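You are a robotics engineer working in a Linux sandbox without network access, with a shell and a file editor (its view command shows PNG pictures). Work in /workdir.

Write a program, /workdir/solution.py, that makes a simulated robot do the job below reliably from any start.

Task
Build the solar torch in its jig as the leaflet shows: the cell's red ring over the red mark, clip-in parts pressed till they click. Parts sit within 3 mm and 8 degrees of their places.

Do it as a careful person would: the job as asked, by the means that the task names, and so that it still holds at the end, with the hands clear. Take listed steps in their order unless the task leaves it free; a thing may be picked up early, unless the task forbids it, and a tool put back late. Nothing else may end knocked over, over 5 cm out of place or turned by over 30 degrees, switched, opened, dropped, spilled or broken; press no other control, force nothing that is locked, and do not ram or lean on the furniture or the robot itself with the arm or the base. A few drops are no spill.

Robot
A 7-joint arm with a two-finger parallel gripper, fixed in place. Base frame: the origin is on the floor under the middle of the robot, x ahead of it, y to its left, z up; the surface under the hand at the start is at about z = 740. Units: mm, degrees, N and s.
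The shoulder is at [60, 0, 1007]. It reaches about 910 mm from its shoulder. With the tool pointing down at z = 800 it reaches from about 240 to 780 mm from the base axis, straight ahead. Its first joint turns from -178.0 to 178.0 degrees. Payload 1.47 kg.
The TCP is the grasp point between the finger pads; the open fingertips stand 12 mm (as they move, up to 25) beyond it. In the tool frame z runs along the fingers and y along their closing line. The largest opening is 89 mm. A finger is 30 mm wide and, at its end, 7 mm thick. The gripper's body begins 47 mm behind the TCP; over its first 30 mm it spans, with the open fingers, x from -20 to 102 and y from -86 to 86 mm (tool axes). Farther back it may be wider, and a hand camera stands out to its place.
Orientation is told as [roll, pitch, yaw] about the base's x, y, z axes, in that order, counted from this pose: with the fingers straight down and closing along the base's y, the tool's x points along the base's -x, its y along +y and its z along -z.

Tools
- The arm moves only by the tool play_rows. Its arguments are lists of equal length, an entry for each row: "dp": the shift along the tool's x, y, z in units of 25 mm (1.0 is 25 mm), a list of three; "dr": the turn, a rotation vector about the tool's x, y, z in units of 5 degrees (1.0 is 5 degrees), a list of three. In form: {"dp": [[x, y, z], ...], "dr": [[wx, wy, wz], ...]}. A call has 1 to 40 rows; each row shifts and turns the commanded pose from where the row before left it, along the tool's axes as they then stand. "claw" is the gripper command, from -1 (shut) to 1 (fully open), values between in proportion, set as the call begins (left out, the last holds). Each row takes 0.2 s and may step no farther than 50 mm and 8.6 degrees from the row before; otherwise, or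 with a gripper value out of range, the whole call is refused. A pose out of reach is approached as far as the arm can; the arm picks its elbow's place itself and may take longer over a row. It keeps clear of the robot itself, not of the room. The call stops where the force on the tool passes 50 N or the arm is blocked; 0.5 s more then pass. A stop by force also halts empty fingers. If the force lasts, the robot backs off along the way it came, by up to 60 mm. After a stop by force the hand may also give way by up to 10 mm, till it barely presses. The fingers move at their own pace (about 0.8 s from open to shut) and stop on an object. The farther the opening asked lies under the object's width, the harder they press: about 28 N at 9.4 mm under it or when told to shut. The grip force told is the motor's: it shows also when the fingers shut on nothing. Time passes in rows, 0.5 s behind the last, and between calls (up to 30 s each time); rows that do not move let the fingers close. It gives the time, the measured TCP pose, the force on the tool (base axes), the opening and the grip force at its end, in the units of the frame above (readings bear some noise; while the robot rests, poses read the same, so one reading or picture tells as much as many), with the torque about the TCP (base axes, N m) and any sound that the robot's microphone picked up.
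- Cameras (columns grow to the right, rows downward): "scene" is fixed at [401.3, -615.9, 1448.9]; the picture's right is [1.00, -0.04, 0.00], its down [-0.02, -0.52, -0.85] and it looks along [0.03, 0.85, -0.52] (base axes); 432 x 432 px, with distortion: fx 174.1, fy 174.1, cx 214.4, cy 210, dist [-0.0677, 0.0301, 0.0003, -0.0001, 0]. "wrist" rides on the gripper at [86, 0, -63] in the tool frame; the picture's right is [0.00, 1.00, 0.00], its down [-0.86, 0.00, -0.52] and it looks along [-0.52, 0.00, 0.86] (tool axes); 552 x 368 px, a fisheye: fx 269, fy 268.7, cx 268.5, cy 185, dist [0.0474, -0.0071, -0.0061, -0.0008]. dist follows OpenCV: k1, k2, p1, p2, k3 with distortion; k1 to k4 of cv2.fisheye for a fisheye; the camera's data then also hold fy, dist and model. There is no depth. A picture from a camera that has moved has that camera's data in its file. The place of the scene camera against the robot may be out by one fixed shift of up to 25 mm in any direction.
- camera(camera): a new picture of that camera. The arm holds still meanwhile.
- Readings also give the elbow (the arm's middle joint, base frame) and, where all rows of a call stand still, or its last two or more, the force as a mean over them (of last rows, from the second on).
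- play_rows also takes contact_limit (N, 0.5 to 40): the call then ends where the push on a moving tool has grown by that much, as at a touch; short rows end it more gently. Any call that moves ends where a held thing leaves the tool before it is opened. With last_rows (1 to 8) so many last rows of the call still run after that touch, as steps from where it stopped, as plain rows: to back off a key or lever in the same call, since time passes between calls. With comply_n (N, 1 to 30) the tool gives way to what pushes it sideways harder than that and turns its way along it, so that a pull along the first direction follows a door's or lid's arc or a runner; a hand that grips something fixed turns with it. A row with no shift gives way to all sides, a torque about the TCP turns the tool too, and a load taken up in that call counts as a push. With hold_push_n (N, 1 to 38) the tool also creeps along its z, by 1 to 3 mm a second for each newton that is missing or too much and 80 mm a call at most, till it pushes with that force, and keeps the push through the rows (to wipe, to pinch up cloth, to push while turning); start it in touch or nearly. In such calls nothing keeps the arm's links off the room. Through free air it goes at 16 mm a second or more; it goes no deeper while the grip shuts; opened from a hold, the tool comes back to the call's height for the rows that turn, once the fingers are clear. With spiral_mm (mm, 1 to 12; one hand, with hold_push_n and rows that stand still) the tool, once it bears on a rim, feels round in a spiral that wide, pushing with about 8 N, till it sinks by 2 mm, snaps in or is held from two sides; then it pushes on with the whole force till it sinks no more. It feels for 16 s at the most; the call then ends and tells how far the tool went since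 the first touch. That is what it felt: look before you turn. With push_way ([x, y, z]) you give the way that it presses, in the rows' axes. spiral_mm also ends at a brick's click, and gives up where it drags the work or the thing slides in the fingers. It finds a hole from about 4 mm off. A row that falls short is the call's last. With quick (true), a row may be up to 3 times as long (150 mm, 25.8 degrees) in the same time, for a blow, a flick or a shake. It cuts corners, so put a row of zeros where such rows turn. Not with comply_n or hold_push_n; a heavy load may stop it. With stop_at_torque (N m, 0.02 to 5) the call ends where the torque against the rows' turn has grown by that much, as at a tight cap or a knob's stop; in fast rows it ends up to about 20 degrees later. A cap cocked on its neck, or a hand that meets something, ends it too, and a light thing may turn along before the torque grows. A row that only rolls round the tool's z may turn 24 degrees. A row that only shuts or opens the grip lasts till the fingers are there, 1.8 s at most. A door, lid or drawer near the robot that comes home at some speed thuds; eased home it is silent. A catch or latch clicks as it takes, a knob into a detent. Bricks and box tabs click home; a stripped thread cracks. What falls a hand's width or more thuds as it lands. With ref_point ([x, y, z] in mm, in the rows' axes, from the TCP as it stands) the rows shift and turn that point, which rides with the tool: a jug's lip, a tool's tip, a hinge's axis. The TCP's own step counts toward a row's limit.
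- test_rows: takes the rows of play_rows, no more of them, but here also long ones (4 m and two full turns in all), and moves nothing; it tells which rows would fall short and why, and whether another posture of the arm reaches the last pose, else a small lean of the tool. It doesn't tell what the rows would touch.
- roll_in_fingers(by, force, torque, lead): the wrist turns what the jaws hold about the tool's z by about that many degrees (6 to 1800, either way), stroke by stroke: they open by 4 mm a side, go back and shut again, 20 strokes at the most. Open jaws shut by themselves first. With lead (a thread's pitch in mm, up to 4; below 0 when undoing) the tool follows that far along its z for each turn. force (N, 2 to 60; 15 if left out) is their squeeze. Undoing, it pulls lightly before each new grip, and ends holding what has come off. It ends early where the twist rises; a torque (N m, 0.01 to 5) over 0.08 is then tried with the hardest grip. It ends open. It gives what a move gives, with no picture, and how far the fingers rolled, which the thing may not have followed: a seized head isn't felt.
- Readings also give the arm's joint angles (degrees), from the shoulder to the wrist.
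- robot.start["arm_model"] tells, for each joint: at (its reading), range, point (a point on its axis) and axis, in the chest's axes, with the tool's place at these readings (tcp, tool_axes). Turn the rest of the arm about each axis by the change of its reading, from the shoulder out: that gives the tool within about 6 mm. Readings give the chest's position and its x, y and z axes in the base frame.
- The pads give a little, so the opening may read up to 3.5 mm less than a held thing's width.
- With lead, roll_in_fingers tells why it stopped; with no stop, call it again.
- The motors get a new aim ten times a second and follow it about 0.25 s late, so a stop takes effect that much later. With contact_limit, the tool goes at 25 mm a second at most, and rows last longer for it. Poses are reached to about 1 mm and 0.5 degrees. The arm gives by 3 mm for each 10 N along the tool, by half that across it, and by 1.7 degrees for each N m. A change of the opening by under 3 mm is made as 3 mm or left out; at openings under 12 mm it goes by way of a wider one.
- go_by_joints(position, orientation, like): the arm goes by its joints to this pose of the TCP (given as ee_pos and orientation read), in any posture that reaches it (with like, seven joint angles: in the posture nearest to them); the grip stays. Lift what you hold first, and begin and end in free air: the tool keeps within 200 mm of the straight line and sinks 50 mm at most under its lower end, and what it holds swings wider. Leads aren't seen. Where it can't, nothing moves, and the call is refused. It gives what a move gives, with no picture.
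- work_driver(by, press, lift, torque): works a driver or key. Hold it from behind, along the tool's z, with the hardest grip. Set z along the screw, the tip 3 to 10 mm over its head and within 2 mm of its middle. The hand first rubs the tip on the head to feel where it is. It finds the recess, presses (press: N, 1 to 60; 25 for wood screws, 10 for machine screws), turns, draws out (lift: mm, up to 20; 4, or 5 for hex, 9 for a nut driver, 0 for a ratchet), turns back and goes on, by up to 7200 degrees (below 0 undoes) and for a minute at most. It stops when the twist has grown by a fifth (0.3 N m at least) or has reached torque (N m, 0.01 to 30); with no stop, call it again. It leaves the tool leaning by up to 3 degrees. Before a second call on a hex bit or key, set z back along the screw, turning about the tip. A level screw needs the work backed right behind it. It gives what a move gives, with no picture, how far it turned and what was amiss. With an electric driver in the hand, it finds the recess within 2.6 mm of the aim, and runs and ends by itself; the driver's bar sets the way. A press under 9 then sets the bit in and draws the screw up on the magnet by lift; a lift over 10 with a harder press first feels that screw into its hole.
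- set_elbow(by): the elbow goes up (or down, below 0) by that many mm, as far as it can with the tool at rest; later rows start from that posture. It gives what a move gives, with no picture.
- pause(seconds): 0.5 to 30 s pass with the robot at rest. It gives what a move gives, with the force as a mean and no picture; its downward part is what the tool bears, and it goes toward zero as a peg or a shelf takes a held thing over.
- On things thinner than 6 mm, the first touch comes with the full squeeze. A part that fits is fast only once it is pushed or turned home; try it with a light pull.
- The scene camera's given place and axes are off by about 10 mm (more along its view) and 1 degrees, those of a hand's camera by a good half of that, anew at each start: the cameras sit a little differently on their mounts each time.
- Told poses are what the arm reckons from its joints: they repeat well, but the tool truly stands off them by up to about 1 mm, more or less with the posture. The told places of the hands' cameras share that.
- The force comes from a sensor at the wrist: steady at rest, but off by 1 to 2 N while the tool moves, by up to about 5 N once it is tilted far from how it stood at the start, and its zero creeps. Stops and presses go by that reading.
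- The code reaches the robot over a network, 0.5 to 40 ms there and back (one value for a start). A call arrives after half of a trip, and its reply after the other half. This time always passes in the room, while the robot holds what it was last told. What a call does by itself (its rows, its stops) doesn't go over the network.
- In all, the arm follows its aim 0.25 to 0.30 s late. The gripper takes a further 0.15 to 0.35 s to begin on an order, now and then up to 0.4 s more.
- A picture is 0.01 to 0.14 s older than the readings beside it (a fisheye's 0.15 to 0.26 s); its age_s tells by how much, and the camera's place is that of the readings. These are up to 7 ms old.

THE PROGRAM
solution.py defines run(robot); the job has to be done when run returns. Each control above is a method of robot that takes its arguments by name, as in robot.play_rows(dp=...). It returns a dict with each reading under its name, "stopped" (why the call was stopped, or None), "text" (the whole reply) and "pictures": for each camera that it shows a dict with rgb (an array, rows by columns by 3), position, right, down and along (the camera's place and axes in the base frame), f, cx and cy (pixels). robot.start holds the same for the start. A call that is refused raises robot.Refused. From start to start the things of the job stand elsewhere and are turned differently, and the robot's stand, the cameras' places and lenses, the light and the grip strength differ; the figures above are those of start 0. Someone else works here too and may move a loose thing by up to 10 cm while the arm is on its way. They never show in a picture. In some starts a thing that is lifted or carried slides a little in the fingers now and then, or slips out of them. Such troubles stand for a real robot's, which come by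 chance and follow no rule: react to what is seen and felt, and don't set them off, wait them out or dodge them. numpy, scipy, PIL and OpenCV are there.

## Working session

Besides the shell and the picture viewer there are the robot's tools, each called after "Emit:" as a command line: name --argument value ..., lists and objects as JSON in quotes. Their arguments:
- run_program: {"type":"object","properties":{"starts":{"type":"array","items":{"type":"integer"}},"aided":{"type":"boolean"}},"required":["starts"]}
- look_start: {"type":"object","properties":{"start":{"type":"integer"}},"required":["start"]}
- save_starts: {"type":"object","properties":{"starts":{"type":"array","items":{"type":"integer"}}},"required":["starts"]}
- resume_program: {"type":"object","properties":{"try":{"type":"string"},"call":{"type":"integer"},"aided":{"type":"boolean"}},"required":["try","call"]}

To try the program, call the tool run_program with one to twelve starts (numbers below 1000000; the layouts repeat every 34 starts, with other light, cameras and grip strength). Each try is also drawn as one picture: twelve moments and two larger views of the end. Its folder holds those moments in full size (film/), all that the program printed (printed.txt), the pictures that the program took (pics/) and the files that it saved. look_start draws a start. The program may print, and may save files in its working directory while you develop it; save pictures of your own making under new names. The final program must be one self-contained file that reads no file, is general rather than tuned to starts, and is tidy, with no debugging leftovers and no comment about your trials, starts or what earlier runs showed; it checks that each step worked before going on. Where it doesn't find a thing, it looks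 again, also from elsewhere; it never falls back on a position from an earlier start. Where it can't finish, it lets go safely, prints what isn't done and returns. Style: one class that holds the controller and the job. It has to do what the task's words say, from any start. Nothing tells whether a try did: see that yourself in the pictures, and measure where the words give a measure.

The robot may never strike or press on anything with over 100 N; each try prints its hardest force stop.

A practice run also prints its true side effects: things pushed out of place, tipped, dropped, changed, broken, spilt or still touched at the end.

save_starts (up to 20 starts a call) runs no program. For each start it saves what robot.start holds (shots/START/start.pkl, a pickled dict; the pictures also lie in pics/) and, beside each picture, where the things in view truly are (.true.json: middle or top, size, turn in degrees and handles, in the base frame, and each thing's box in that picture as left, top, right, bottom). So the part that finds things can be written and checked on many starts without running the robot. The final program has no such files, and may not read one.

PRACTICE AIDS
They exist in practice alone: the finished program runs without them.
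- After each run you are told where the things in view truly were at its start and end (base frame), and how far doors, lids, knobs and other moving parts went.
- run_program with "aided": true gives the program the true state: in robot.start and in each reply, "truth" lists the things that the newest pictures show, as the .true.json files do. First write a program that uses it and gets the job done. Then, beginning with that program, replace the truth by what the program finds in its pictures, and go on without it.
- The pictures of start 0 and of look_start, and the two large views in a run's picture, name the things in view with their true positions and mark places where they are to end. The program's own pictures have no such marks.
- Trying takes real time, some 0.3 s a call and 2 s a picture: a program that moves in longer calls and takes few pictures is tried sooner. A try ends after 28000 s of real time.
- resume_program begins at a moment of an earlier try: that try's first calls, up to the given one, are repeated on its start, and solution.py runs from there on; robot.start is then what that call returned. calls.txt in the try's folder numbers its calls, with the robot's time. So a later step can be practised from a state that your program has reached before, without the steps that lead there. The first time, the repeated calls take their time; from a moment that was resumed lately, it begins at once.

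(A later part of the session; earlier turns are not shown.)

```bash
cd /workdir && cat src/c_parts.py src/d_ctrl.py
```

```text
# ---------------------------------------------------------------------------- the kit's parts

def both_sides(xs, ys, zs, look="any"):
    return [box(xs, (s * ys[0], s * ys[1]), zs, look) for s in (1, -1)]


def saddle(xs):
    cheek = [(19.1, 22.7), (19.1, 31), (21.9, 34.1), (30, 34.1), (30, 22.7)]
    return [box(xs, (-30, 30), (8, 22.7))] + [solid([(x, s * y, z) for x in xs for y, z in cheek]) for s in (1, -1)]


def end_stop(side, top):
    section = [(83.5, 8), (83.5, top - 3), (85.6, top), (92.9, top), (92.9, 8)]
    return solid([(side * x, y, z) for x, z in section for y in (-18, 18)])


def shell_wall(inset):
    """The line of the lower shell's wall, from one side of the head round the tail to the other."""
    side = [(-82.4 + inset, 19.8), (36, 19.8), (40, 22.8), (45, 24.8), (52, 26.1), (60, 26.7), (66, 26.8)]
    return [(x, y - inset, 0) for x, y in side[::-1]] + [(x, inset - y, 0) for x, y in side]


HEAD_PROFILE = [(33, 17.0), (36, 19.3), (40, 22.6), (45, 24.8), (52, 26.1), (60, 26.7), (68, 26.8), (76, 26.3),
                (83, 25.4)]

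JIG = shape([box((-107.5, 107.5), (-39.6, 39.6), (0, 8), None), *saddle((-74.9, -56.9)), *saddle((7, 25)),
             box((59.9, 79.9), (-16, 16), (8, 13.4)), end_stop(-1, 35.1), end_stop(1, 26.4),
             *(box((x - 3, x + 3), (y - 3, y + 3), (8, 9), None) for x in (-100, 100) for y in (-32, 32))],
            [patch((-107.5, 107.5), (-39.6, 39.6), 8, "light", spacing=2.5)])
JIG_PLATE = shape([], [patch((-107.5, 107.5), (-39.6, 39.6), 8, "light", spacing=4)])
HOLDER = shape([], [patch((-120, 120), (-45, 45), 14, "light", spacing=4)],
               [box((-120, 120), (-45, 45), (0, 14)), box((38.7, 46), (-0.5, 25.5), (14, 38)),
                box((60, 69.7), (1, 24), (14, 16.5)), box((67.5, 69.7), (1, 24), (14, 20.5)),
                box((-11, 1), (14, 26), (14, 21.5))])
FLOORS = [("holder", (104, 14), (5, 24), 3), ("holder", (-75, -24), (34, 10), 9), ("holder", (0, 0), (117, 42), 14),
          ("jig", (0, 0), (104, 36), 8)]       # on which plate, the middle, half the size and the height of each
LEAFLET = shape([], [], [solid([(x, y, z) for x in (-215, 215) for y, z in ((0, 0), (153, 265), (195, 0))])])


def rectangle(x, y):
    return [(-x, -y), (x, -y), (x, y), (-x, y)]


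def disc(radius):
    return [(radius * np.cos(angle), radius * np.sin(angle)) for angle in np.radians(range(0, 361, 20))]


def half_shell(side, look):
    """The outside of a shell: side is -1 for the lower one and 1 for the upper one."""
    section = [(19.7, 0), (19.3, 9), (17.5, 14.5), (13, 17)]
    body = solid([(x, s * y, side * z) for x in (-82.3, 36) for s in (1, -1) for y, z in section], look, False)
    return [body, turned(HEAD_PROFILE, look, (0, 180 * side), 16)]


SHELL_OUTLINE = [(x, y) for x, y, _ in shell_wall(0)] + [(83, -25), (83, 25)]
GREEN = shape([*both_sides((-83, 36), (18, 19.8), (-17, -0.3), None), box((-5.5, -3.5), (-5, 5), (-17, -0.7), None)],
              [line(shell_wall(0.9), "green", "ridge"), patch((-19.3, -6.2), (-7.1, 7.1), -15, "red", spacing=1.0),
               *(line([(x, -4, -0.2), (x, 4, -0.2)], "light", "ridge", spacing=0.7) for x in (-74, -4.3))],
              half_shell(-1, None))
YELLOW = shape(half_shell(1, "yellow"), [ring(15, 0, 17.51, 4, "dark"),
                                         *(patch((x - 2.5, x + 2.5), (-3, 3), 17.52, "red", spacing=0.8)
                                           for x in (-59.3, -14.3))])
CELL = shape([turned([(-32.3, 8.2), (-31.5, 9.1), (31.5, 9.1), (32.3, 8.2)], "any")])
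BOARD = shape([box((-5.7, 5.7), (-5.7, 5.7), (1.6, 10.5), None)],
              [patch((-15.5, 15.5), (-13.6, 13.6), 1.6, "green", spacing=1.5), ring(0, 0, 14.6, 2.4, "light")],
              [box((-15.5, 15.5), (-13.5, 13.5), (0, 1.6)), box((-6, 6), (-6, 6), (1.6, 14.6))])
BARE_BOARD = shape([box((-15.5, 15.5), (-13.6, 13.6), (0, 1.6), "any", False)])
PANEL = shape([], [patch((-32, 32), (-13, 13), 3, "dark")], [box((-32, 32), (-13, 13), (0, 3))])
LENS = shape([turned([(-1.5, 23), (1.5, 23)])])
BUTTON = shape([solid(turned([(0, 5), (4, 6.5), (9.3, 6.5), (10, 5.8)], sides=20).corners[:, ::-1], "red", False)])
REFLECTOR = shape([turned([(-1.3, 22.8), (1.3, 22.8)]), turned([(-24.8, 8), (-18.6, 8)], creases=True),
                   turned([(-18.6, 7.9), (-14, 12.7), (-8, 16.7), (-1.3, 20)])], [hoop(1.32, 19.4, "any")])


def hold(origin, width, crosswise=False, avoid=(), thin=False):
    """A place on a part for the pads: y is their closing line, and they must keep clear of some of its bodies.

    At a thin hold the fingers have to feel their way down to what the part lies on.
    """
    return SimpleNamespace(frame=pose(origin, 90 * crosswise), width=width, avoid=list(avoid), thin=thin)


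def shell_holds(figure, heights):
    body, head = figure.bulk
    avoid = [solid(body.corners * [1, 0.85, 1]), head]
    return [hold((x, 0, z), 39.6, False, avoid) for x in (-30, -62, 8) for z in heights]


def squared(held, hold):
    """A part's frame in the tool once the pads have centred a hold and turned it flat to them."""
    between = held @ hold.frame
    ahead, across = unit(between[:3, 0] * [1, 0, 1]), [0, np.sign(between[1, 1]), 0]
    flat = np.column_stack([ahead, across, np.cross(ahead, across)])
    return pose(between[:3, 3] * [1, 0, 1], rotation=flat) @ inverse(hold.frame)


def part(figure, seat, grip, holds, hover, gate, squeeze=12.0, home=None, rest=pose(), rights=50, likes=(pose(),),
         outline=None, colours=(), circles=None, mark=None, under=None, in_hand=None, tops=(), clips=False, ledge=None):
    """What the job needs to know of a part.

    seat: its frame in the torch; home: its frame in the holder; rest: its frame when it lies on the bench;
    rights: the tilt from which it falls back to rest; likes: turns that leave it as it is;
    grip: the hold that sets it in; holds: those to move it by; squeeze: how far under its width the fingers are sent;
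    outline, colours (of its top and its underside), circles: what it is searched by;
    mark: a box round the edges that tell it best; under, in_hand: how it looks overturned and between the fingers;
    hover: a height over the seat at which it touches nothing; gate: it has gone in if it gets lower than this,
    or if the fingertips get down to the ledge of the torch;
    tops: x and z of points on it once it is home, with the hand's yaw to touch them; clips: it has to click.
    """
    return SimpleNamespace(**locals())


SPINS = [rolled(angle) for angle in range(0, 360, 15)]
BOWL = solid(REFLECTOR.bulk[2].corners * [1, 0.85, 0.85] + [3, 0, 0])
PARTS = {
    "green shell": part(
        GREEN, pose(), hold((-24, 0, -12.5), 39.6), shell_holds(GREEN, (-12.5, -4.5)), 18, 2.5,
        rest=pose((0, 0, 22.5), pitch=-4.2), rights=65, outline=SHELL_OUTLINE, colours=["green"],
        mark=box((-21, -5), (-9, 9), (-16, -14)), under=shape(half_shell(-1, "green"))),
    "cell": part(
        CELL, shift(-39.7, 0, -6), hold((0, 0, 0.5), 18), [hold((0, 0, 0), 18), hold((0, 0, 0), 64.6, True)], 19, 8.0,
        home=pose((-75, -24, 18), 180), rest=shift(z=9), likes=SPINS, outline=rectangle(32, 9),
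        colours=["blue", "orange"], tops=[(-39.7, 2.5, 180)], clips=True, ledge=3.4),
    "switch board": part(
        BOARD, shift(15.3, 0, -1.2), hold((0, 0, 8.3), 12, False, BARE_BOARD.bulk),
        [hold((0, 0, 8.3), 12, True, BARE_BOARD.bulk), hold((0, 0, 0.8), 27, thin=True),
         hold((0, 0, 0.8), 31, True, thin=True)], 8, 2.2,
        home=shift(-5, 20, 22), rights=76, outline=rectangle(15, 13), colours=["board"],
        mark=box((-4, 4), (-4, 4), (14, 15)), under=shape(BARE_BOARD.solids, bulk=BOARD.bulk), in_hand=BARE_BOARD),
    "reflector": part(
        REFLECTOR, shift(69.8), hold((0, 0, -1), 45.6),
        [hold((0, 0, -1), 45.6), hold((-21.7, 0, -1), 16, False, [REFLECTOR.bulk[0], BOWL])], 14, 1.0,
        rest=pose((0, 0, 20), pitch=-32), rights=35, likes=SPINS, outline=disc(20),
        circles=[(0, 22.8, 2), (1.3, 19.4, 1), (-24.8, 8, 1)], mark=box((-30, -5), (-30, 30), (-30, 30)),
        tops=[(43.5, 8, 90)], ledge=0),
    "lens": part(
        LENS, shift(76.3), hold((12.4, 0, -1), 46), [hold((0, 0, 0), 46, thin=True)], 14, 1.0,
        home=shift(104, 14, 26), rest=pose((0, 0, 1.5), pitch=90),
        likes=[spin @ pose(yaw=yaw) for yaw in (0, 180) for spin in SPINS], outline=disc(28) + disc(18)[::-1],
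        circles=[(-1.5, 23, 1), (1.5, 23, 1)], tops=[(87.7, 22.2, 180), (43.5, 8, 90)], ledge=0),
    "yellow shell": part(
        YELLOW, pose(), hold((-10, 0, 5.5), 39.6), shell_holds(YELLOW, (5.5, 12)), 14, 6.0,
        rights=65, outline=SHELL_OUTLINE, colours=["yellow"], mark=box((-65, 22), (-6, 6), (17, 18)),
        under=shape(half_shell(1, "yellow")), tops=[(-37, 17.4, 180)], clips=True),
    "solar panel": part(
        PANEL, shift(-36.8, 0, 17.4), hold((0, 0, 2.2), 26, thin=True),
        [*(hold((x, 0, 1.5), 26, thin=True) for x in (0, -18, 18)), hold((0, 0, 1.5), 64, True, thin=True)], 8, 4.0,
        squeeze=4, home=shift(-75, 22, 22), rights=76, outline=rectangle(32, 13), colours=["blue", "black"],
        under=shape([box((-32, 32), (-13, 13), (0, 3), "dark", False)]), tops=[(-37, 20.3, 180)], clips=True),
    "push button": part(
        BUTTON, shift(15, 0, 17.1), hold((0, 0, 6), 13), [hold((0, 0, z), 13) for z in (6, 8, 9.7)], 10, 5.0,
        squeeze=4, rights=32, likes=[pose(yaw=yaw) for yaw in range(0, 360, 15)], outline=disc(6.5),
        colours=["orange"], tops=[(15, 27.1, 180)], clips=True),
}
OVERLAP = 2.5                 # how far the fingertips reach beyond a hold
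RISE = 2.9                    # how far over a thin hold they begin to feel
FIGURES = {"jig": JIG, "holder": HOLDER, "leaflet": LEAFLET, **{name: spec.figure for name, spec in PARTS.items()}}
LOOSE = ("push button", "reflector", "yellow shell")
SWINGING = ("green shell", "reflector", "yellow shell")       # these are held away from their middle of mass
SPINNING = ("cell", "reflector", "lens")                      # these are alike all round their x
ROUND = ("reflector", "lens", "push button")
SURE = {"green shell": 0.55, "cell": 0.55, "switch board": 0.55, "reflector": 0.52, "lens": 0.3, "yellow shell": 0.5,
        "solar panel": 0.55, "push button": 0.55}        # the share of a part's edges that has to be found
NUDGES = [shift(9), shift(-9), shift(1.5), shift(-1.5), shift(z=2), shift(z=-2), pose(yaw=5), pose(yaw=-5),
          pose(pitch=5), pose(pitch=-5), rolled(8), rolled(-8), pose()]
SEARCH = [(0, 0), (1, 0), (-1, 0), (0, 1), (0, -1), (2, 0), (-2, 0), (3, 0), (-3, 0)]


class Trouble(Exception):
    """A step that can't be finished."""


class Miss(Trouble):
    """Something went wrong that may be put right by trying again."""


class TorchBuilder:
    """Moves the arm, finds the parts and puts the torch together."""

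    def __init__(self, robot):
        self.robot = robot
        self.mount = CAMERA.copy()
        self.table = 740.0
        self.opening = OPEN
        self.zero = np.zeros(3)
        self.snaps = 0
        self.where, self.leads = {}, {}
        self.taken, self.astray, self.done, self.failed = set(), set(), [], []
        self.holding = None
        self.vacant = []
        self.read(robot.start)
        self.aim = self.tool.copy()

    # ------------------------------------------------------------------------------- the arm

    def note(self, *words):
        pass

    def read(self, reply):
        self.reply = reply
        attitude = Rotation.from_euler("xyz", reply["orientation"], degrees=True).as_matrix()
        self.tool = pose(reply["ee_pos"], rotation=attitude @ DOWN)
        self.gap = reply["finger_gap"]
        self.snaps += any(sound in str(reply.get("heard")) for sound in ("snap", "click"))
        self.force = np.array(reply.get("mean force", reply["force"]), float)
        return reply

    def rows(self, path):
        steps = [inverse(a) @ b for a, b in zip([self.aim] + path, path)]
        return {"dp": [(step[:3, 3] / 25).tolist() for step in steps],
                "dr": [(turn_vector(step[:3, :3]) / 5).tolist() for step in steps]}

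    def play(self, path, rest=0, **options):
        """Takes the tool through a list of poses, a row each, and then rests for some rows."""
        path = list(path)
        path += [path[-1] if path else self.aim] * rest
        for first in range(0, len(path), 40):
            chunk = path[first:first + 40]
            reply = self.read(self.robot.play_rows(**self.rows(chunk), **options))
            if reply["stopped"] or "out of reach" in reply["text"]:
                self.aim = self.tool.copy()
                return False
            self.aim = chunk[-1].copy()
        return True

    def path_to(self, goal, step=40.0, start=None):
        """Rows along a straight line; the hand turns the way round that its last joint allows."""
        start, goal = self.aim if start is None else within_reach(start), within_reach(goal)
        (yaw, lean), (goal_yaw, goal_lean) = yaw_and_lean(start), yaw_and_lean(goal)
        way = goal[:3, 3] - start[:3, 3]
        swing = wrap(goal_yaw - yaw)
        if abs(swing) > 25:
            bearing = wrap(azimuth(goal[:3, 3]) - azimuth(start[:3, 3]))
            swing += 360 * round((bearing - wrist_angle(goal) + wrist_angle(start) - swing) / 360)
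        angle = abs(swing) + np.linalg.norm(goal_lean - lean)
        count = int(max(1, np.ceil(np.linalg.norm(way) / step), np.ceil(angle / 8)))
        shares = np.arange(1, count + 1) / count
        return [pose(start[:3, 3] + way * s,
                     rotation=turn(lean + (goal_lean - lean) * s) @ turn([0, 0, yaw + swing * s]) @ DOWN)
                for s in shares]

    def run_through(self, path):
        """Moves through free air and comes to rest."""
        if not self.play(path, 3):
            raise Miss(str(self.reply["stopped"] or "a pose is out of reach"))
        self.aim = self.tool.copy()

    def move(self, goal, step=40.0):
        self.run_through(self.path_to(goal, step))

    def passes(self, path):
        """Whether the hand keeps clear of the leaflet at these poses."""
        if "leaflet" not in self.where:
            return True
        leaflet = gather([(LEAFLET.bulk, self.where["leaflet"])])
        hand_bodies = gather([(gripper(self.opening), pose())])
        return all(distance(leaflet, hand_bodies, step) > 8 for step in path)

    def travel(self, goal, step=40.0):
        """Goes to a pose at a height that clears everything on the bench."""
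        height, held = CLEAR_HEIGHT, self.holding
        for rung in self.path_to(goal, step) if held is not None else ():
            height = max(height, TALLEST + rung[2, 3] - lowest(PARTS[held.name].figure.bulk, rung @ held.frame))
        for level in self.table + height + np.array([0, 40, 80, 120, 160]):
            start, end = (shift(z=max(0, level - frame[2, 3])) @ frame for frame in (self.aim, goal))
            path = self.path_to(end, step, start)
            if self.passes(path[:-1]):
                break
        self.run_through(self.path_to(start, 20) + path + self.path_to(goal, 20, end))

    def align(self, goal, tolerance=0.3, tries=5):
        """Corrects the tool's pose till it reads as asked; a small detour frees the sticking joints."""
        goal = within_reach(goal)
        for count in range(tries):
            miss = inverse(goal) @ self.tool
            errors = *miss[:2, 3], miss[2, 3] / 2, *turn_vector(miss[:3, :3])
            if np.abs(errors).max() < tolerance * (1 + 0.15 * count):
                break
            detour = goal @ pose((1.2, 1.2, -2.0), 0.8)
            self.run_through(self.path_to(detour) + [detour, goal])

    def feel(self, goal, limit=3.0, step=1.0):
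        """Goes slowly to a pose; tells whether something was met on the way."""
        met = not self.play(self.path_to(goal, step), 2, contact_limit=limit)
        if met:
            self.play([], 3)
        else:
            self.aim = self.tool.copy()
        return met

    def touch(self, goal):
        """Comes down with shut fingers onto what is expected at a pose; tells how much higher it was met."""
        goal = easier(goal)
        self.set_gap(0)
        self.travel(shift(z=20) @ goal)
        self.align(shift(z=20) @ goal, 0.5, 3)
        self.zero = self.force.copy()
        self.feel(shift(z=-4) @ goal)
        return self.tool[2, 3] - goal[2, 3]

    def press(self, limit):
        """Presses straight down, harder and harder, till something snaps; then takes the load off.

        Returns how far the tool has sunk.
        """
        start, spot, snaps = self.aim, self.tool[:3, 3], self.snaps
        for force in np.arange(6, limit + 1, 5):
            done = self.snaps > snaps
            step = (spot - self.tool[:3, 3]) * [1, 1, 0] - (force - self.load()) * (SAG * UP + DRIFT * outward(spot))
            if not self.play(self.path_to(shift(*step) @ self.aim, 1.5), 2) or done:
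                break
        height = self.tool[2, 3] + 0.03 * self.load()
        self.move(shift(z=height + 0.5 - spot[2]) @ start, 2)
        return spot[2] - height

    def load(self):
        """The force with which the tool presses along its fingers."""
        return float((self.zero - self.force) @ self.tool[:3, 2])

    def swing_to(self, goal):
        """Goes by the joints to an upright pose, in the posture with the elbow up."""
        like = [azimuth(goal[:3, 3]), 0, 0, 100, 0, 80, wrist_angle(goal)]
        self.read(self.robot.go_by_joints(position=goal[:3, 3].tolist(), like=like,
                                          orientation=[0.0, 0.0, yaw_and_lean(goal)[0]]))
        self.aim = self.tool.copy()

    def mind_elbow(self):
        """Brings the elbow back up, high over the jig, if it has wandered to one side."""
        if abs(self.reply["joint angles"][2]) > 30:
            goal = self.jig @ hand((0, -20, 200), -90)
            self.travel(goal)
            self.swing_to(goal)

    def set_gap(self, gap):
        if gap != self.opening:
            self.opening = gap
            self.play([], 1, claw=float(np.clip(2 * gap / OPEN - 1, -1, 1)))

    # ---------------------------------------------------------------------------- the camera

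    def look(self):
        """A picture of the wrist camera; the arm has to be at rest."""
        picture = self.robot.camera(camera="wrist")["pictures"]["wrist"]
        return self.wrist_view(picture, self.tool[:3, 3], self.gap)

    def wrist_view(self, picture, position, gap):
        view = self.plain_view(picture)
        view.tool = pose(position, rotation=view.pose[:3, :3] @ CAMERA[:3, :3].T)
        view.pose = view.tool @ self.mount
        view.gap = gap
        view.hand = fingers(gap, 1.5)
        view.lit[np.linalg.norm(np.dstack(np.meshgrid(*map(np.arange, view.lit.shape[::-1]))) - view.centre,
                                axis=2) > 1.05 * view.focal[0]] = 0
        view.clear = view.lit.copy()
        for body in fingers(gap, 5.0).solids:
            outline = cv2.convexHull(pixels(view, apply(view.tool, body.corners)).astype(np.int32))
            cv2.fillConvexPoly(view.clear, outline, 0.0)
        return view

    @staticmethod
    def plain_view(picture):
        rgb = np.asarray(picture["rgb"], np.float32)
        axes = np.array([picture["right"], picture["down"], picture["along"]], float).T
        lit = np.zeros(rgb.shape[:2], np.float32)
        lit[5:-5, 5:-5] = 1
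        return SimpleNamespace(rgb=rgb, lit=lit, clear=lit, cues={}, covers={},
                               dist=picture.get("dist", (0, 0, 0, 0)),
                               pose=pose(picture["position"], rotation=Rotation.from_matrix(axes).as_matrix()),
                               focal=np.array([picture["f"], picture.get("fy", picture["f"])]),
                               centre=np.array([picture["cx"], picture["cy"]]),
                               fisheye=picture.get("model") == "fisheye")

    def fit(self, views, targets, reaches=(6, 4, 2.5, 2), others=(), calibrate=False):
        """Moves figures till their edges match the pictures.

        A target has a figure, a frame and a slack: how far it may shift along and turn about a gauge's axes.
        A held target's frame counts from the tool. With calibrate, the camera's mount is fitted too.
        Each target gets its new frame and a score: the share of its edges that were found.
        """
        slack = np.concatenate([t.slack for t in targets] + [np.array([8, 8, 8, 1.5, 1.5, 1.5]) * calibrate])
        free = np.flatnonzero(slack)
        starts, mount = [t.frame for t in targets], self.mount

        def frames(state):
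            moves = [pose(part[:3], rotation=turn(part[3:])) for part in state.reshape(-1, 6)]
            return [t.gauge @ m @ inverse(t.gauge) @ start for t, m, start in zip(targets, moves, starts)], mount @ moves[-1]

        def misses(state, traces):
            placed, camera = frames(state)
            out = []
            for k, view, trace in traces:
                relative = inverse(camera if targets[k].held else view.tool @ camera) @ placed[k]
                out.append(((project(view, apply(relative, trace[:, :3])) - trace[:, 3:5]) * trace[:, 5:7]).sum(1))
            return np.concatenate(out)

        state = np.zeros(len(slack))
        for reach in reaches:
            placed, camera = frames(state)
            traces = []
            for view in views:
                view.pose = view.tool @ camera
                for k, target in enumerate(targets):
                    frame = view.tool @ placed[k] if target.held else placed[k]
                    traces.append((k, view, trace_edges(target.figure, frame, view, reach,
                                                        [*others, (view.hand, view.tool)])))
            weight = np.concatenate([trace[:, 7] for _, _, trace in traces])
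            for scale in (reach / 2, reach / 3, reach / 4):
                miss = misses(state, traces)
                slope = np.column_stack([(misses(state + 0.01 * np.eye(len(state))[i], traces) - miss) / 0.01
                                         for i in free])
                trust = 0.25 * weight / (1 + (miss / scale) ** 2) ** 2
                prior = 1 / slack[free] ** 2
                state[free] -= np.linalg.solve(slope.T @ (slope * trust[:, None]) + np.diag(prior),
                                               slope.T @ (trust * miss) + prior * state[free])
        placed, self.mount = frames(state)
        matched = weight * (np.abs(misses(state, traces)) < 0.9)
        owner = np.concatenate([np.full(len(trace), k) for k, _, trace in traces])
        points = np.vstack([trace[:, :3] for _, _, trace in traces])
        for view in views:
            view.pose = view.tool @ self.mount
        for k, target in enumerate(targets):
            target.frame = placed[k]
            target.points, target.matched = points[owner == k], matched[owner == k]
            target.score = target.matched.sum() / max(20, len(target.matched))
        return targets[0]

    @staticmethod
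    def target(figure, frame, slack, gauge=None, held=False):
        gauge = pose(frame[:3, 3]) if gauge is None else gauge
        return SimpleNamespace(figure=figure, frame=frame, slack=np.array(slack, float), gauge=gauge, held=held)
```

```bash
cd /workdir && cat src/e_survey.py
```

```text
    # ------------------------------------------------------------------------------ the survey

    def things(self, *left_out):
        return [(FIGURES[name], frame) for name, frame in self.where.items() if name not in left_out]

    def plan(self, views, images, centre, height, extent, step=2.0):
        """A map from above, merged from an image for each of several views."""
        frame = centre @ shift(z=self.table + height - centre[2, 3])
        ranges = (-extent[0], extent[0]), (-extent[1], extent[1])
        maps = [plan_view(view, image, frame, *ranges, step) for view, image in zip(views, images)]
        return sum(part * seen for part, seen in maps) / (sum(seen for _, seen in maps) + 1e-3)

    def match(self, views, images, outline, centre, height, extent, angles, count=1):
        """The best places for an outline round a centre: the score and the frame on the bench of each."""
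        matches = best_matches(self.plan(views, images, centre, height, extent), outline, angles, count, 2.0)
        return [(score, centre @ pose((2.0 * column - extent[0], 2.0 * row - extent[1], self.table - centre[2, 3]), angle))
                for score, column, row, angle in matches]

    def camera_over(self, point, height, yaw, pitch=0.0, ahead=0.0):
        """The tool's pose with the camera this high over the bench and a point this far ahead of it."""
        goal = hand((0, 0, 0), yaw, pitch)
        eye = np.array([*point[:2], self.table + height]) - ahead * turn([0, 0, yaw])[:, 0]
        goal[:3, 3] = eye - goal[:3, :3] @ CAMERA[:3, 3]
        return goal

    def bench_bearing(self):
        """The direction in which the bench lies, from the pictures of the start."""
        pictures = self.robot.start["pictures"]
        views = [self.plain_view(pictures["scene"]), self.wrist_view(pictures["wrist"], self.tool[:3, 3], self.gap)]
        bench = self.plan(views, [cover(view, "bench") for view in views], pose(), 0, (700, 700), 10.0)
        xs, ys = np.meshgrid(np.arange(-700, 700, 10.0), np.arange(-700, 700, 10.0))
        weight = bench * (np.abs(np.hypot(xs, ys) - 550) < 150)
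        return float(np.degrees(np.arctan2((weight * ys).sum(), (weight * xs).sum())))

    def spot_jig(self, views, centre):
        (score, frame), = self.match(views, [cover(view, "grey") for view in views], rectangle(107, 39), centre, 8,
                                     (300, 400), range(0, 180, 3))
        if score < 0.7:
            return None
        plate = self.fit(views[-1:], [self.target(JIG_PLATE, frame, (10, 10, 8, 0, 0, 5))], (8, 5, 3))
        fits = [self.fit(views[-1:], [self.target(JIG, plate.frame @ pose(yaw=yaw), (3, 3, 3, 0, 0, 1))], (2, 2))
                for yaw in (0, 180)]
        best = max(fits, key=lambda fit: fit.score)
        return best.frame if plate.score > 0.4 and best.score > 0.3 else None

    def find_jig(self):
        """Sweeps the bench from above till the jig shows."""
        bearing = self.bench_bearing()
        for count, offset in enumerate((0, 18, -18, 36, -36, 54, -54)):
            centre = pose(yaw=bearing + offset) @ shift(x=600)
            goal = self.camera_over(centre[:3, 3], 320, bearing + offset + 180, 18, -20)
            if count == 0:
                self.swing_to(hand(goal[:3, 3], bearing + 180))
            self.move(goal)
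            found = self.spot_jig([self.look()], centre)
            if found is not None and np.linalg.norm(found[:2, 3] - centre[:2, 3]) < 220:
                self.jig = found @ shift(z=self.table - found[2, 3])
                return
        raise Trouble("the jig was not found")

    def calibrate(self):
        """Looks at the jig from all round, fits the camera's mount and the jig's place, and returns the pictures."""
        middle, views = self.jig[:3, 3], []
        first = heading(self.jig)
        if wrap(first - azimuth(middle)) < 0:
            first += 180
        for yaw, pitch, height, ahead in ((-45, 0, 190, 60), (0, 28, 200, 0), (0, 0, 150, 85), (90, 0, 150, 55),
                                          (90, 28, 200, 0), (180, 0, 150, 85), (180, 28, 200, 0), (225, 0, 190, 60)):
            self.move(self.camera_over(middle, height, first + yaw, pitch, ahead))
            views.append(self.look())
        plate = self.target(JIG_PLATE, self.jig, (20, 20, 0, 0, 0, 5))
        self.fit(views, [plate], (30, 22, 14, 8, 4), calibrate=True)
        jig = self.fit(views, [self.target(JIG, plate.frame, (5, 5, 3, 0, 0, 2))], (4, 3, 2, 2), calibrate=True)
        if jig.score < 0.35:
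            raise Trouble("the camera could not be set up on the jig")
        self.jig, self.table, self.torch = jig.frame, jig.frame[2, 3], jig.frame @ shift(-0.8, 0, 40)
        return views

    def feel_height(self):
        """Touches the jig's plate with the fingertips and corrects the heights that the camera gave."""
        error = self.touch(self.jig @ hand((-25, 0, 8 + tip_depth(0)), 180))
        if abs(error) > 3:
            self.survey()
            raise Miss("something lies on the jig")
        lift = shift(z=error)
        self.mount, self.jig, self.table = inverse(lift) @ self.mount, lift @ self.jig, self.table + error
        self.where, self.torch = {name: lift @ frame for name, frame in self.where.items()}, lift @ self.torch
        self.note("height", round(error, 2))

    def overview(self):
        """Three pictures from above that cover the kit."""
        spots = [apply(self.jig, (x, 0, 0)) for x in (-190, 0, 190)]
        if np.linalg.norm(spots[0] - self.tool[:3, 3]) > np.linalg.norm(spots[2] - self.tool[:3, 3]):
            spots.reverse()
        self.set_gap(OPEN)
        views = []
        for spot in spots:
            self.travel(self.camera_over(spot, 300, heading(self.jig) - 90, 18, 105))
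            views.append(self.look())
        return views

    def survey(self, closer=()):
        """Finds the holder, the leaflet and the parts that are still loose, and maps what else is on the bench."""
        views = self.overview()
        self.where["jig"] = self.jig
        self.spot_holder(views)
        edge = self.where["holder"] @ shift(y=120)
        (_, frame), = self.match(views, [cover(view, "other") for view in views], rectangle(210, 12),
                                 pose(edge[:3, 3], heading(self.jig)), 0, (340, 66), range(-9, 10))
        self.where["leaflet"] = frame @ shift(y=-14)
        for name in ("yellow shell", "green shell", "push button", "reflector"):
            if name not in self.done:
                self.where.pop(name, None)
        for name in ("yellow shell", "green shell", "push button", "reflector"):
            if name not in self.done:
                seen = views + list(closer) * (name in ROUND)
                self.leads[name] = [fit.frame for fit in self.spot(name, seen, self.jig @ shift(y=50), (340, 240))]
                if self.leads[name]:
                    self.where[name] = self.leads[name][0]
        self.map_bench(views)
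        return views

    def spot_holder(self, views):
        (score, frame), = self.match(views, [cover(view, "grey") for view in views], rectangle(120, 45),
                                     self.jig @ shift(y=160), 14, (280, 160), range(-24, 25, 3))
        holder = self.fit(views, [self.target(HOLDER, frame, (8, 8, 0, 0, 0, 4))], (8, 5, 3, 2))
        if score < 0.6 or holder.score < 0.3:
            raise Trouble("the parts holder was not found")
        self.where["holder"] = holder.frame
        for name, spec in PARTS.items():
            if spec.home is not None and name not in self.taken:
                self.where[name] = holder.frame @ spec.home

    def map_bench(self, views):
        """Notes where the bench is bare, and where things stand that are no part of the job."""
        xs, ys = np.meshgrid(np.arange(-400, 400, 4.0), np.arange(-260, 260, 4.0))
        self.cells = apply(self.jig, np.dstack([xs, ys, 0 * xs]))
        maps = [[plan_view(view, image, self.jig, (-400, 400), (-260, 260), 4.0)[0]
                 for image in (cover(view, "bench") * view.clear, unknown(view, self.things()))] for view in views]
        self.bare = cv2.medianBlur((np.max([bench for bench, _ in maps], 0) > 0.5).astype(np.uint8), 3)
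        strange = (1 - self.bare) * (np.max([new for _, new in maps], 0) > 0.5)
        for figure, frame in self.things():
            local = apply(inverse(frame), self.cells)
            for body in figure.bulk:
                low, high = body.corners.min(0)[:2] - 14, body.corners.max(0)[:2] + 14
                strange[((local[..., :2] > low) & (local[..., :2] < high)).all(2)] = 0
        strange = cv2.morphologyEx(strange, cv2.MORPH_OPEN, np.ones((4, 4))) * (ys > -120)
        outline = self.cells[(strange - cv2.erode(strange, np.ones((3, 3)))) > 0]
        self.clutter = np.vstack([outline + UP * height for height in (5, 20, 38)])

    # --------------------------------------------------------------------------- finding a part

    def evidence(self, name, views):
        """For each picture, an image of what speaks for a part: its colour, or else edges that nothing explains."""
        colours = PARTS[name].colours
        if not colours:
            return [unexplained(view, self.things(name)) for view in views]
        alike = [(FIGURES[other], frame) for other, frame in self.where.items() if other != name and (
            other == "leaflet" or other in PARTS and colours[0] in PARTS[other].colours and other not in self.done)]
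        return [tint(view, colours) * unknown(view, alike) * (0.6 + 0.4 * unknown(view, self.things(name)))
                for view in views]

    def spot(self, name, views, centre, extent):
        """The fits of a part at the places where it may lie in these pictures, the likeliest first."""
        spec, fields = PARTS[name], self.evidence(name, views)
        images = fields if spec.colours else [np.linalg.norm(field, axis=2) for field in fields]
        angles = [0] if name in ROUND else range(0, 180, 4)
        blobs = [(score * self.belonging(name, frame), frame)
                 for score, frame in self.match(views, images, spec.outline, centre, 14, extent, angles, 24)]
        fits = []
        for score, frame in sorted(blobs, key=lambda blob: -blob[0])[:5]:
            near = best_views(views, frame[:3, 3] + 14 * UP)
            if score >= 0.05 and len(near) > (name in self.astray):
                close = [views[k] for k in near]
                fit = self.best_fit(name, close, self.guesses(name, close, [fields[k] for k in near], frame))
                fit.rank = score ** 0.25 * fit.score * self.belonging(name, fit.frame)
                fits.append(fit)
        return sorted((fit for fit in fits if fit.rank > 0.1), key=lambda fit: -fit.rank)

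    def guesses(self, name, views, fields, blob):
        """Rough frames of a part that shows as a blob on the map of the bench."""
        spec, astray = PARTS[name], name in self.astray
        corners = np.vstack([body.corners for body in spec.figure.bulk])
        if not spec.colours:
            return search_circles(views, fields, spec.circles, scatter(corners, blob[:3, 3], 50 if astray else 18, 50, 0))
        flips = (0, 180) if "shell" in name else (0, 90) if name == "switch board" else (0,)
        frames = [blob @ pose((x, 0, self.support(blob[:3, 3])), yaw) @ spec.rest for yaw in flips for x in (-7, 0, 7)]
        if not astray:
            return frames
        points = self.insides(name)
        start = scatter(corners, blob[:3, 3], 60, 15 if "shell" in name else 50, 35)
        middle, found = shift(z=points[:, 2].mean()), search_filled(views, fields, points, start)
        if "shell" in name:
            found += [along_axis((frame @ middle)[:3, 3], frame[:3, 0]) @ inverse(middle) for frame in found]
        frames += [frame @ pose(yaw=yaw) for frame in found for yaw in flips]
        return frames + [frame @ middle @ rolled(180) @ inverse(middle) for frame in frames if spec.under]

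    @staticmethod
    def insides(name):
        return inner_points(PARTS[name].figure.bulk[:1 + ("shell" in name)])

    def best_fit(self, name, views, guesses):
        """The best fit from several rough places, shaken a little so that it settles on the right edges."""
        best = max((self.refine(name, views, guess) for guess in guesses), key=lambda fit: fit.score)
        if name == "reflector" or name in self.astray:
            for nudge in NUDGES[2 * ("shell" not in name):]:
                best = max(best, self.refine(name, views, best.frame @ nudge), key=lambda fit: fit.score)
        return best

    def belonging(self, name, frame):
        """From 0 to 1: how likely a thing at this place is the part and not a like one of a neighbouring kit."""
        x, y, _ = apply(inverse(self.jig), frame[:3, 3])
        return np.interp(abs(x), (262, 290, 360), (1, 0.3, 0) if name in ROUND else (1, 0.8, 0.5)) * (-230 < y < 260)

    def support(self, point):
        """The height over the bench of the plate or pocket that lies under a point."""
        for name, middle, half, top in FLOORS:
            if (np.abs(apply(inverse(self.where[name]), point)[:2] - middle) < half).all():
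                return top
        return 0

    def refine(self, name, views, frame, free=True):
        """Fits a part to the pictures from a rough place; one that has gone astray may lie in any way."""
        spec, astray, overturned = PARTS[name], name in self.astray, frame[2, 2] < 0
        figure = spec.under if overturned and spec.under else spec.figure
        screens = [(FIGURES[other], self.where[other]) for other in ("jig", "holder", "green shell", "yellow shell")
                   if other in self.where and other not in self.done and not ("shell" in name and "shell" in other)]
        if name == "reflector":
            target = self.target(figure, frame, (3, 3, 3, 0, 8, 8), frame)
        elif free and astray and len(views) > 1:
            target = self.target(figure, frame, (4, 4, 4, 8 * (name not in SPINNING), 6, 4), frame)
        else:
            rise = 3 * (name in ROUND and len(views) > 1)
            target = self.target(figure, frame, (5, 5, rise, 0, 0, 4 * (name not in ROUND)))
        fit = self.fit(views, [target], (7, 4, 2.5, 2)[name == "reflector":], screens)
        if name in SPINNING:
            fit.frame = along_axis(fit.frame[:3, 3], fit.frame[:3, 0])
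        corners = apply(fit.frame, np.vstack([body.corners for body in figure.bulk]))
        foot, highest = corners[corners[:, 2].argmin()], 60 if astray else 20
        fit.score *= np.interp(foot[2] - self.table - self.support(foot), (-10, -4, highest, highest + 15), (0, 1, 1, 0))
        if spec.mark and figure is spec.figure and (astray or name == "reflector"):
            telling = fit.matched[depth_in(spec.mark, fit.points) > 0]
            fit.score *= min(1, (telling.sum() + 1) / (len(telling) + 4) / 0.4)
        if astray and spec.colours:
            colours = [tint(view, [spec.colours[-int(overturned)]] if spec.under else spec.colours) for view in views]
            share = np.mean(sorted(filled(views, colours, apply(fit.frame, self.insides(name))))[-2:])
            fit.score = np.sqrt(share) * fit.score ** (1 if figure is spec.under else 0.5)
        if any(np.linalg.norm((fit.frame - frame)[:3, 3]) < 12 for frame in self.vacant):
            fit.score = 0.0
        return fit

    @staticmethod
    def ring_ahead(views, frame):
        """Whether a cell's red ring lies on the side to which the x of its frame points."""
        half = np.vstack([hoop(x, 6, None, count=8).points for x in range(10, 32, 2)])
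        ahead, behind = (sum(filled(views, [cover(view, "orange") for view in views], apply(frame, half * way)))
                         for way in (1, -1))
        return ahead > behind

    def settled(self, name, views, fit):
        """The final frame of a fit: level where the part seems to lie flat, and turned the right way round."""
        frame, rest = fit.frame, PARTS[name].rest
        if name in self.astray and name != "reflector":
            lying = frame @ inverse(rest)
            level = pose((*lying[:2, 3], self.table + self.support(lying[:3, 3])), heading(lying)) @ rest
            if lying[2, 2] > np.cos(np.radians(9)) and abs(level[2, 3] - frame[2, 3]) < 2:
                flat = self.refine(name, views, level, free=False)
                frame = flat.frame if flat.score > 0.93 * fit.score else frame
        if name == "cell":
            return frame if self.ring_ahead(views, frame) else frame @ pose(yaw=180)
        if name in ("switch board", "solar panel") and frame[:3, 0] @ self.torch[:3, 0] < 0:
            return frame @ pose(yaw=180)
        return frame

    def view_of(self, point, yaw, ahead):
        """A picture from the upright hand with a point this far ahead of the camera."""
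        for height in (183, 220, 260, 300):
            goal = self.camera_over(point, height, yaw, 0, ahead)
            if abs(wrist_angle(goal)) > 160:
                goal = self.camera_over(point, height, yaw + 180, 0, ahead)
            if self.passes([goal]):
                break
        self.travel(goal)
        return self.look()

    def close_views(self, name, frame):
        if name == "reflector" or name in self.astray:
            yaws = heading(self.jig) - 90 + np.array([-115, 0, 115]) * np.copysign(1, wrist_angle(self.tool))
            return [self.view_of(apply(frame, (-8 * (name == "reflector"), 0, 0)), yaw, 80) for yaw in yaws]
        if name == "push button":
            yaws = heading(self.jig) - 90 + np.array([-90, 90]) * np.copysign(1, wrist_angle(self.tool))
            return [self.view_of(frame[:3, 3], yaw, 60) for yaw in yaws]
        ahead = {"lens": 90, "green shell": 70, "yellow shell": 70}.get(name, 40)
        return [self.view_of(frame[:3, 3], heading(frame) + self.side(name), ahead)]

    @staticmethod
    def side(name):
        """The hand's yaw against a part: the camera stands over the torch's head, but over its body for the lens."""
        return 0 if name == "lens" else 180

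    def identify(self, name, views, lead):
        """The best fit of a part at a rough place or round about it."""
        spec, guesses = PARTS[name], [lead]
        if name in self.astray:
            nests = [shift(z=z) @ self.torch @ spec.seat for z in (0, 4, 8)]
            nests += [self.where["holder"] @ spec.home] if spec.home is not None else []
            guesses += [nest for nest in nests if np.linalg.norm((nest - lead)[:2, 3]) < 60]
        fits = [self.best_fit(name, views, guesses)]
        if name in self.astray or fits[0].score < SURE[name] + 0.2 * (len(views) > 2):
            fits += self.spot(name, views, pose(lead[:3, 3]), (150, 150))[:1]
        return max(fits, key=lambda fit: fit.score)

    def find(self, name):
        """A part's exact frame. It looks where the part was last seen, then round about, then over the whole bench."""
        leads, surveys = [self.where[name]] if name in self.where else [], 0
        self.set_gap(OPEN)
        self.mind_elbow()
        for _ in range(12):
            if not leads:
                surveys += 1
                if surveys > 2:
                    break
                self.astray.add(name)
                views = self.survey()
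                leads = [fit.frame for fit in self.spot(name, views, self.jig @ shift(y=50), (340, 240))[:3]]
                leads.append(self.torch @ PARTS[name].seat)
            lead = leads.pop(0)
            views = self.close_views(name, lead)
            best = self.identify(name, views, lead)
            swung = len(views) == 1 and abs(heading(inverse(lead) @ best.frame)) > 25
            self.note("looked", name, round(best.score, 2), sh(inverse(self.jig) @ best.frame))
            if swung or np.linalg.norm((best.frame - lead)[:2, 3]) > 25:
                if best.score > 0.7 * SURE[name]:
                    leads.insert(0, best.frame)
            elif best.score >= SURE[name]:
                self.where[name] = self.settled(name, views, best)
                return self.where[name]
        raise Trouble(f"the {name} was not found")
```

```bash
cd /workdir && cat src/f_handle.py
```

```text
    # ------------------------------------------------------------------------ choosing a grip

    def surroundings(self, left_out, extra):
        """All that the hand must not touch."""
        bench = [box((-450, 450), (-300, 300), (-20, 0))], self.jig
        return gather([bench, *((figure.bulk, frame) for figure, frame in self.things(*left_out)), *extra], self.clutter)

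    def choose(self, grips, world, best=None):
        """The grip with the most merit: room round the hand, as far as it is of use, less its cost."""
        hands, worlds = {}, {}
        for grip in sorted(grips, key=lambda grip: grip.cost):
            needed = (-np.inf if best is None else best.merit) + grip.cost / 20
            if needed >= ENOUGH_ROOM:
                break
            width, grip.room = grip.hold.width, ENOUGH_ROOM
            if id(grip.hold) not in worlds:
                worlds[id(grip.hold)] = world([(grip.hold.avoid, grip.part)])
            for gap in (grip.opening, width):
                if gap not in hands:
                    hands[gap] = gather([(gripper(gap), pose())])
                if grip.room > needed:
                    grip.room = min(grip.room, distance(worlds[id(grip.hold)], hands[gap], grip.tool))
            if grip.room > needed and self.reachable(grip.tool):
                best, grip.merit = grip, grip.room - grip.cost / 20
        return best

    def reachable(self, goal):
        """Whether the arm can lean the hand into a pose."""
        if lean_of(goal) < 12:
            return True
        above = self.backed(goal)
        path = self.path_to(above, 60) + self.path_to(goal, 60, above)
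        path = path[::-1][::len(path) // 40 + 1][::-1]
        reply = self.robot.test_rows(**self.rows(path))
        return "would fall short" not in reply

    def backed(self, goal):
        """A pose drawn back along the fingers, towards the height for travel."""
        return goal @ shift(z=np.clip((self.table + CLEAR_HEIGHT - goal[2, 3]) / min(goal[2, 2], -0.1), -90, -20))

    def grip(self, cost, tool, part, hold, spare, direct=False, rise=0.0):
        """A pose of the tool at a hold on a part's frame, with the spare opening on the way there.

        A direct grip can set the part in the torch. With a rise, the fingers begin so much higher and feel their way.
        """
        tool, wrist = shift(z=rise) @ tool, abs(wrist_angle(tool))
        cost += lean_of(tool) / 30 + (12 - spare) / 3 + wrist / 400 + max(0, wrist - 150) / 4
        cost += 15 * sum(np.linalg.norm((tool - old)[:3, 3]) < 4 and abs(tool[:3, 1] @ old[:3, 1]) > 0.98
                         for old in self.failed)
        return SimpleNamespace(cost=cost, tool=tool, part=part, hold=hold, opening=hold.width + spare, direct=direct,
                               rise=rise)

    def direct_grips(self, name, frame):
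        """The grips square to a part that can set it in the torch."""
        spec, grips = PARTS[name], []
        hold, astray = spec.grip, name in self.astray
        slides = (0, -10, 10) if "shell" in name else (0, -6, 6) if astray and name in ("cell", "solar panel") else (0,)
        highs = (0, 8) if name == "green shell" else (0,)
        for like, side, slide, high, spare in product(spec.likes, (0, 180), slides, highs, (12, 7)):
            part = frame @ like
            square = part @ hold.frame @ hand((slide, 0, high + tip_depth(hold.width) - OVERLAP), self.side(name) + side)
            if lean_of(square) < 45 and not (name == "reflector" and overreach(square)):
                tool = within_reach(square)
                askew = abs(np.degrees(tool[:3, 1] @ square[:3, 2])) * (name not in SPINNING)
                cost = side / 180 + abs(slide) / 5 + high + askew + 3 * abs(tool[2, 1])
                grips.append(self.grip(cost, tool, part, hold, spare, True, RISE * (astray and hold.thin)))
        return grips

    def other_grips(self, name, frame):
        """Slanted and off-centre grips at any hold. The part then has to be laid down and taken again."""
        spec, grips = PARTS[name], []
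        for like, (number, hold), slant in product(spec.likes, enumerate(spec.holds), np.arange(-180, 180, 7.5)):
            square = frame @ like @ hold.frame @ hand((0, 0, 0), 0, slant)
            if lean_of(square) > LEAN or (name == "lens" and abs(slant) > 45) or (slant % 15 and not hold.thin):
                continue
            for side in (0, 180):
                turned_hand = square @ pose(yaw=side)
                laid = (pose() if name == "lens" else spec.rest) @ inverse(frame @ like) @ turned_hand
                left = lean_of(laid) - (75 if "shell" in name else 45)
                cost = 20 + number / 2 + 3 * abs(square[2, 1]) + lean_of(laid) / 10 + 80 * (left > spec.rights)
                for offset, spare in product((0, -13.5, 13.5) if hold.thin else (0, -6, 6, -11, 11), (12, 6)):
                    tool = turned_hand @ shift(offset, 0, (1.5 if hold.thin else OVERLAP) - tip_depth(hold.width))
                    if not overreach(tool):
                        grips.append(self.grip(cost + abs(offset) / 10, tool, frame @ like, hold, spare,
                                               rise=RISE * hold.thin))
        return grips

    def plan_grip(self, name, frame, *left_out):
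        """The best grip for a part, were some other things out of the way."""
        world = partial(self.surroundings, (name, *left_out))
        best = self.choose(self.direct_grips(name, frame), world)
        if best is None or best.merit < ENOUGH_ROOM - 1:
            best = self.choose(self.other_grips(name, frame), world, best)
        if best is None:
            raise Trouble(f"the hand can't get at the {name}")
        return best

    # ------------------------------------------------------------------------ holding a part

    def pick(self, name, grip):
        """Takes a part and lifts it."""
        self.note("grip", name, round(grip.room, 1), round(grip.cost, 1), grip.direct, grip.hold.width, grip.opening, sh(inverse(grip.part) @ grip.tool), round(lean_of(grip.tool)))
        if grip.room < -3:
            raise Trouble(f"the fingers have no room at the {name}")
        self.failed.append(grip.tool)
        self.set_gap(grip.opening)
        self.travel(self.backed(grip.tool))
        self.move(grip.tool @ shift(z=-45), 15)
        frame = self.where[name]
        last = self.refine(name, [self.look()], frame)
        self.note("last look", sh(inverse(frame) @ last.frame), round(last.score, 2))
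        if last.score < 0.5 * SURE[name] or np.linalg.norm(last.frame[:3, 3] - frame[:3, 3]) > 4:
            raise Miss(f"the {name} is no longer where it was")
        if not self.close_on(grip, PARTS[name].squeeze):
            self.vacant += [frame] * (name == "lens" and name in self.astray and grip.direct)
            self.astray.add(name)
            raise Miss(f"the fingers did not get hold of the {name}")
        self.holding = SimpleNamespace(name=name, hold=grip.hold, width=grip.hold.width, direct=grip.direct,
                                       frame=squared(inverse(self.tool) @ grip.part, grip.hold))
        self.failed.pop()
        self.taken.add(name)
        self.astray.discard(name)
        del self.where[name]
        self.move(shift(z=25) @ self.tool, 5)
        self.check_grip()

    def close_on(self, grip, squeeze):
        """Feels the open fingers down round a part and shuts them; tells whether they hold it."""
        width, self.zero = grip.hold.width, self.force.copy()
        if self.feel(grip.tool @ shift(z=-6), step=3):
            return False
        self.align(grip.tool @ shift(z=-6))
        if self.feel(grip.tool, step=1.5) or (grip.rise and self.feel(shift(z=-1.5 * grip.rise) @ grip.tool, step=0.7)):
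            if self.tool[2, 3] > grip.tool[2, 3] + 1.5:
                return False
            self.move(self.tool @ shift(z=tip_depth(grip.opening) - tip_depth(width)))
        self.set_gap(width - squeeze)
        self.play([], 2)
        if not self.grips(width):
            self.set_gap(grip.opening)
        return self.grips(width)

    def pinches(self):
        """Whether anything at all is between the fingers."""
        return self.reply["finger_force"] > 5 and self.gap > 2

    def grips(self, width):
        return self.pinches() and -3.5 < self.gap - width < 2.5

    def check_grip(self):
        if not self.grips(self.holding.width):
            raise Miss(f"the {self.holding.name} has slipped")

    def check_held(self):
        """Looks at the held part, and follows it if it has slid down or swung between the fingers."""
        self.check_grip()
        held, view = self.holding, self.look()
        spec, swings = PARTS[held.name], held.name in SWINGING
        if held.width < 15:
            view.rgb = 24 * np.sqrt(view.rgb)       # a small part lies in the shadow of the fingers
        pivot, slack, fits = shift(z=tip_depth(self.gap) - 4), (1, 0.5, 2.5, 0.3, 4 if swings else 0.3, 0.3), []
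        for drop, swing in product((0, 3, 6), (0, -7, 7, -14, 14, -21, 21) if swings else (0,)):
            start = pivot @ pose((0, 0, drop), pitch=swing) @ inverse(pivot) @ held.frame
            fit = self.fit([view], [self.target(spec.in_hand or spec.figure, start, slack, pivot, True)])
            slide = inverse(pivot) @ fit.frame @ inverse(held.frame) @ pivot
            fit.drop, fit.swing = slide[2, 3], abs(turn_vector(slide[:3, :3])[1])
            fits.append(fit)
        best = max(fits, key=lambda fit: fit.score - 0.02 * abs(fit.drop) - 0.006 * fit.swing)
        self.note("held", held.name, round(best.drop, 1), round(best.swing, 1), round(best.score, 2))
        if best.score < 0.2:
            raise Miss(f"the {held.name} does not sit right in the fingers")
        if best.drop > 2 or best.swing > 3.5:
            held.frame = best.frame
        if held.name == "reflector" and abs(elevation(held.frame[:3, 0])) > 8:
            raise Miss("the reflector has swung in the fingers")

    def release(self, room=9.0):
        """Opens the fingers a little and draws them back."""
        self.set_gap(max(self.gap, self.holding.width) + room)
        self.holding = None
        self.move(self.tool @ shift(z=-35), 5)

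    def free_spot(self):
        """The place on the bare bench, in front of the jig, with the most room round it."""
        bare = self.bare.copy()
        for figure, frame in self.things():
            for body in figure.bulk:
                corners = (apply(inverse(self.jig) @ frame, body.corners)[:, :2] + [400, 260]) / 4
                cv2.fillConvexPoly(bare, cv2.convexHull(corners.astype(np.int32)), 0)
        room = 4 * cv2.distanceTransform(bare, cv2.DIST_L2, 5)
        away = np.linalg.norm(self.cells - apply(self.jig, (0, -105, 0)), axis=2)
        return self.cells.reshape(-1, 3)[np.argmax(np.minimum(room, 65) - 0.1 * away)]

    def lying_places(self, held):
        """Poses of the tool that lay a held part on the bare bench, turned as far towards rest as the hand can lean."""
        spec, spot, options = PARTS[held.name], self.free_spot(), []
        for (number, yaw), limit in product(enumerate((0, 180, 45, 135, 225, 315)), (75, 60, 52, 45, 30, 0)):
            tool = pose(yaw=heading(self.jig) + yaw) @ spec.rest @ inverse(held.frame)
            left = max(0, lean_of(tool) - limit)
            tool = pose(rotation=turn(-unit(yaw_and_lean(tool)[1]) * left)) @ tool
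            tool = shift(*spot - (tool @ held.frame)[:3, 3]) @ tool
            bodies, bottom = gripper(held.width), lowest(spec.figure.bulk, tool @ held.frame)
            fall = max(0, bottom - lowest(bodies[:6], tool), bottom - lowest(bodies[6:], tool) + 8)
            cost = number // 2 + fall / 3 + (left / 4 if left <= spec.rights + 3 else 80 + lean_of(tool))
            options.append(self.grip(cost, shift(z=self.table + 3 + fall - bottom) @ tool, pose(), held.hold, 9))
        return options

    def set_aside(self):
        """Lays what the hand holds on the bare bench. The lens goes back into its slot in the holder."""
        held, world = self.holding, partial(self.surroundings, ())
        spec = PARTS[held.name]
        if held.name == "lens" and self.grips(held.width):
            slots = [self.where["holder"] @ spec.home @ pose(yaw=yaw) for yaw in (0, 180)]
            place = self.choose([self.grip(0, shift(z=7) @ slot @ inverse(held.frame), slot, held.hold, 9)
                                 for slot in slots], world)
            if place is not None and self.lower_into(place.part, 7.5):
                return self.release()
        options = self.lying_places(held)
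        goal = (self.choose(options, world) or options[0]).tool
        self.note("aside", sh(inverse(self.jig) @ goal @ held.frame), round(lean_of(goal)))
        self.travel(shift(z=30) @ goal, 25)
        self.align(shift(z=30) @ goal, 0.5, 3)
        if not self.pinches():
            raise Miss(f"the {held.name} has left the fingers")
        self.zero = self.force.copy()
        self.feel(shift(z=2) @ goal, 2, 3) or self.feel(shift(z=-9) @ goal, 1.5, 0.7)
        self.where[held.name] = self.tool @ held.frame
        tilted = (self.where[held.name] @ inverse(spec.rest))[2, 2] < 0.99
        if tilted or spec.home is not None or not self.grips(held.width):
            self.astray.add(held.name)
        self.release()

    def lower_into(self, seat, gate):
        """Lowers the held part into a seat, feeling round where it stands on something; tells whether it went in."""
        held = self.holding
        spec = PARTS[held.name]
        self.travel(shift(z=spec.hover + 22) @ seat @ inverse(held.frame), 25)
        for dx, dy in SEARCH:
            self.check_held()
            goal = seat @ shift(dx, dy) @ inverse(held.frame)
            self.zero = self.force.copy()
            if self.feel(shift(z=spec.hover) @ goal, step=3):
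                raise Miss(f"the {held.name} met something over its seat")
            self.align(shift(z=spec.hover) @ goal)
            self.zero = self.force.copy()
            self.feel(shift(z=-2.5) @ goal)
            self.check_grip()
            height = (self.tool @ held.frame)[2, 3] - seat[2, 3]
            tips = apply(self.tool, [(x, 0, tip_depth(self.gap)) for x in (-15, 15)])[:, 2].min() - self.torch[2, 3]
            self.note("lowered", dx, dy, sh(inverse(seat) @ self.tool @ held.frame), round(tips, 1), self.reply.get("heard"))
            if height < gate or (spec.ledge is not None and abs(tips - spec.ledge + 0.6) < 2):
                self.move(shift(z=0.4) @ self.tool)
                self.where[held.name] = seat
                return True
            self.move(shift(z=spec.hover + 5 - height) @ self.tool, 3)
        return False

    def take(self, name):
        """Finds a part and picks it up, after putting aside a loose part that leaves the fingers no room."""
        grip = self.plan_grip(name, self.find(name))
        for other in LOOSE:
            if grip.merit < 1 and other != name and other in self.where and other not in self.done:
                if self.plan_grip(name, self.where[name], other).merit > grip.merit + 0.7:
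                    self.put_away(other)
                    grip = self.plan_grip(name, self.find(name))
        self.pick(name, grip)

    def put_away(self, name):
        self.pick(name, self.plan_grip(name, self.find(name)))
        self.set_aside()

    def fetch(self, name):
        """Takes a part in a grip that can set it in the torch."""
        for _ in range(5):
            self.take(name)
            if self.holding.direct:
                return
            self.set_aside()
        raise Trouble(f"the {name} could not be turned for the torch")
```

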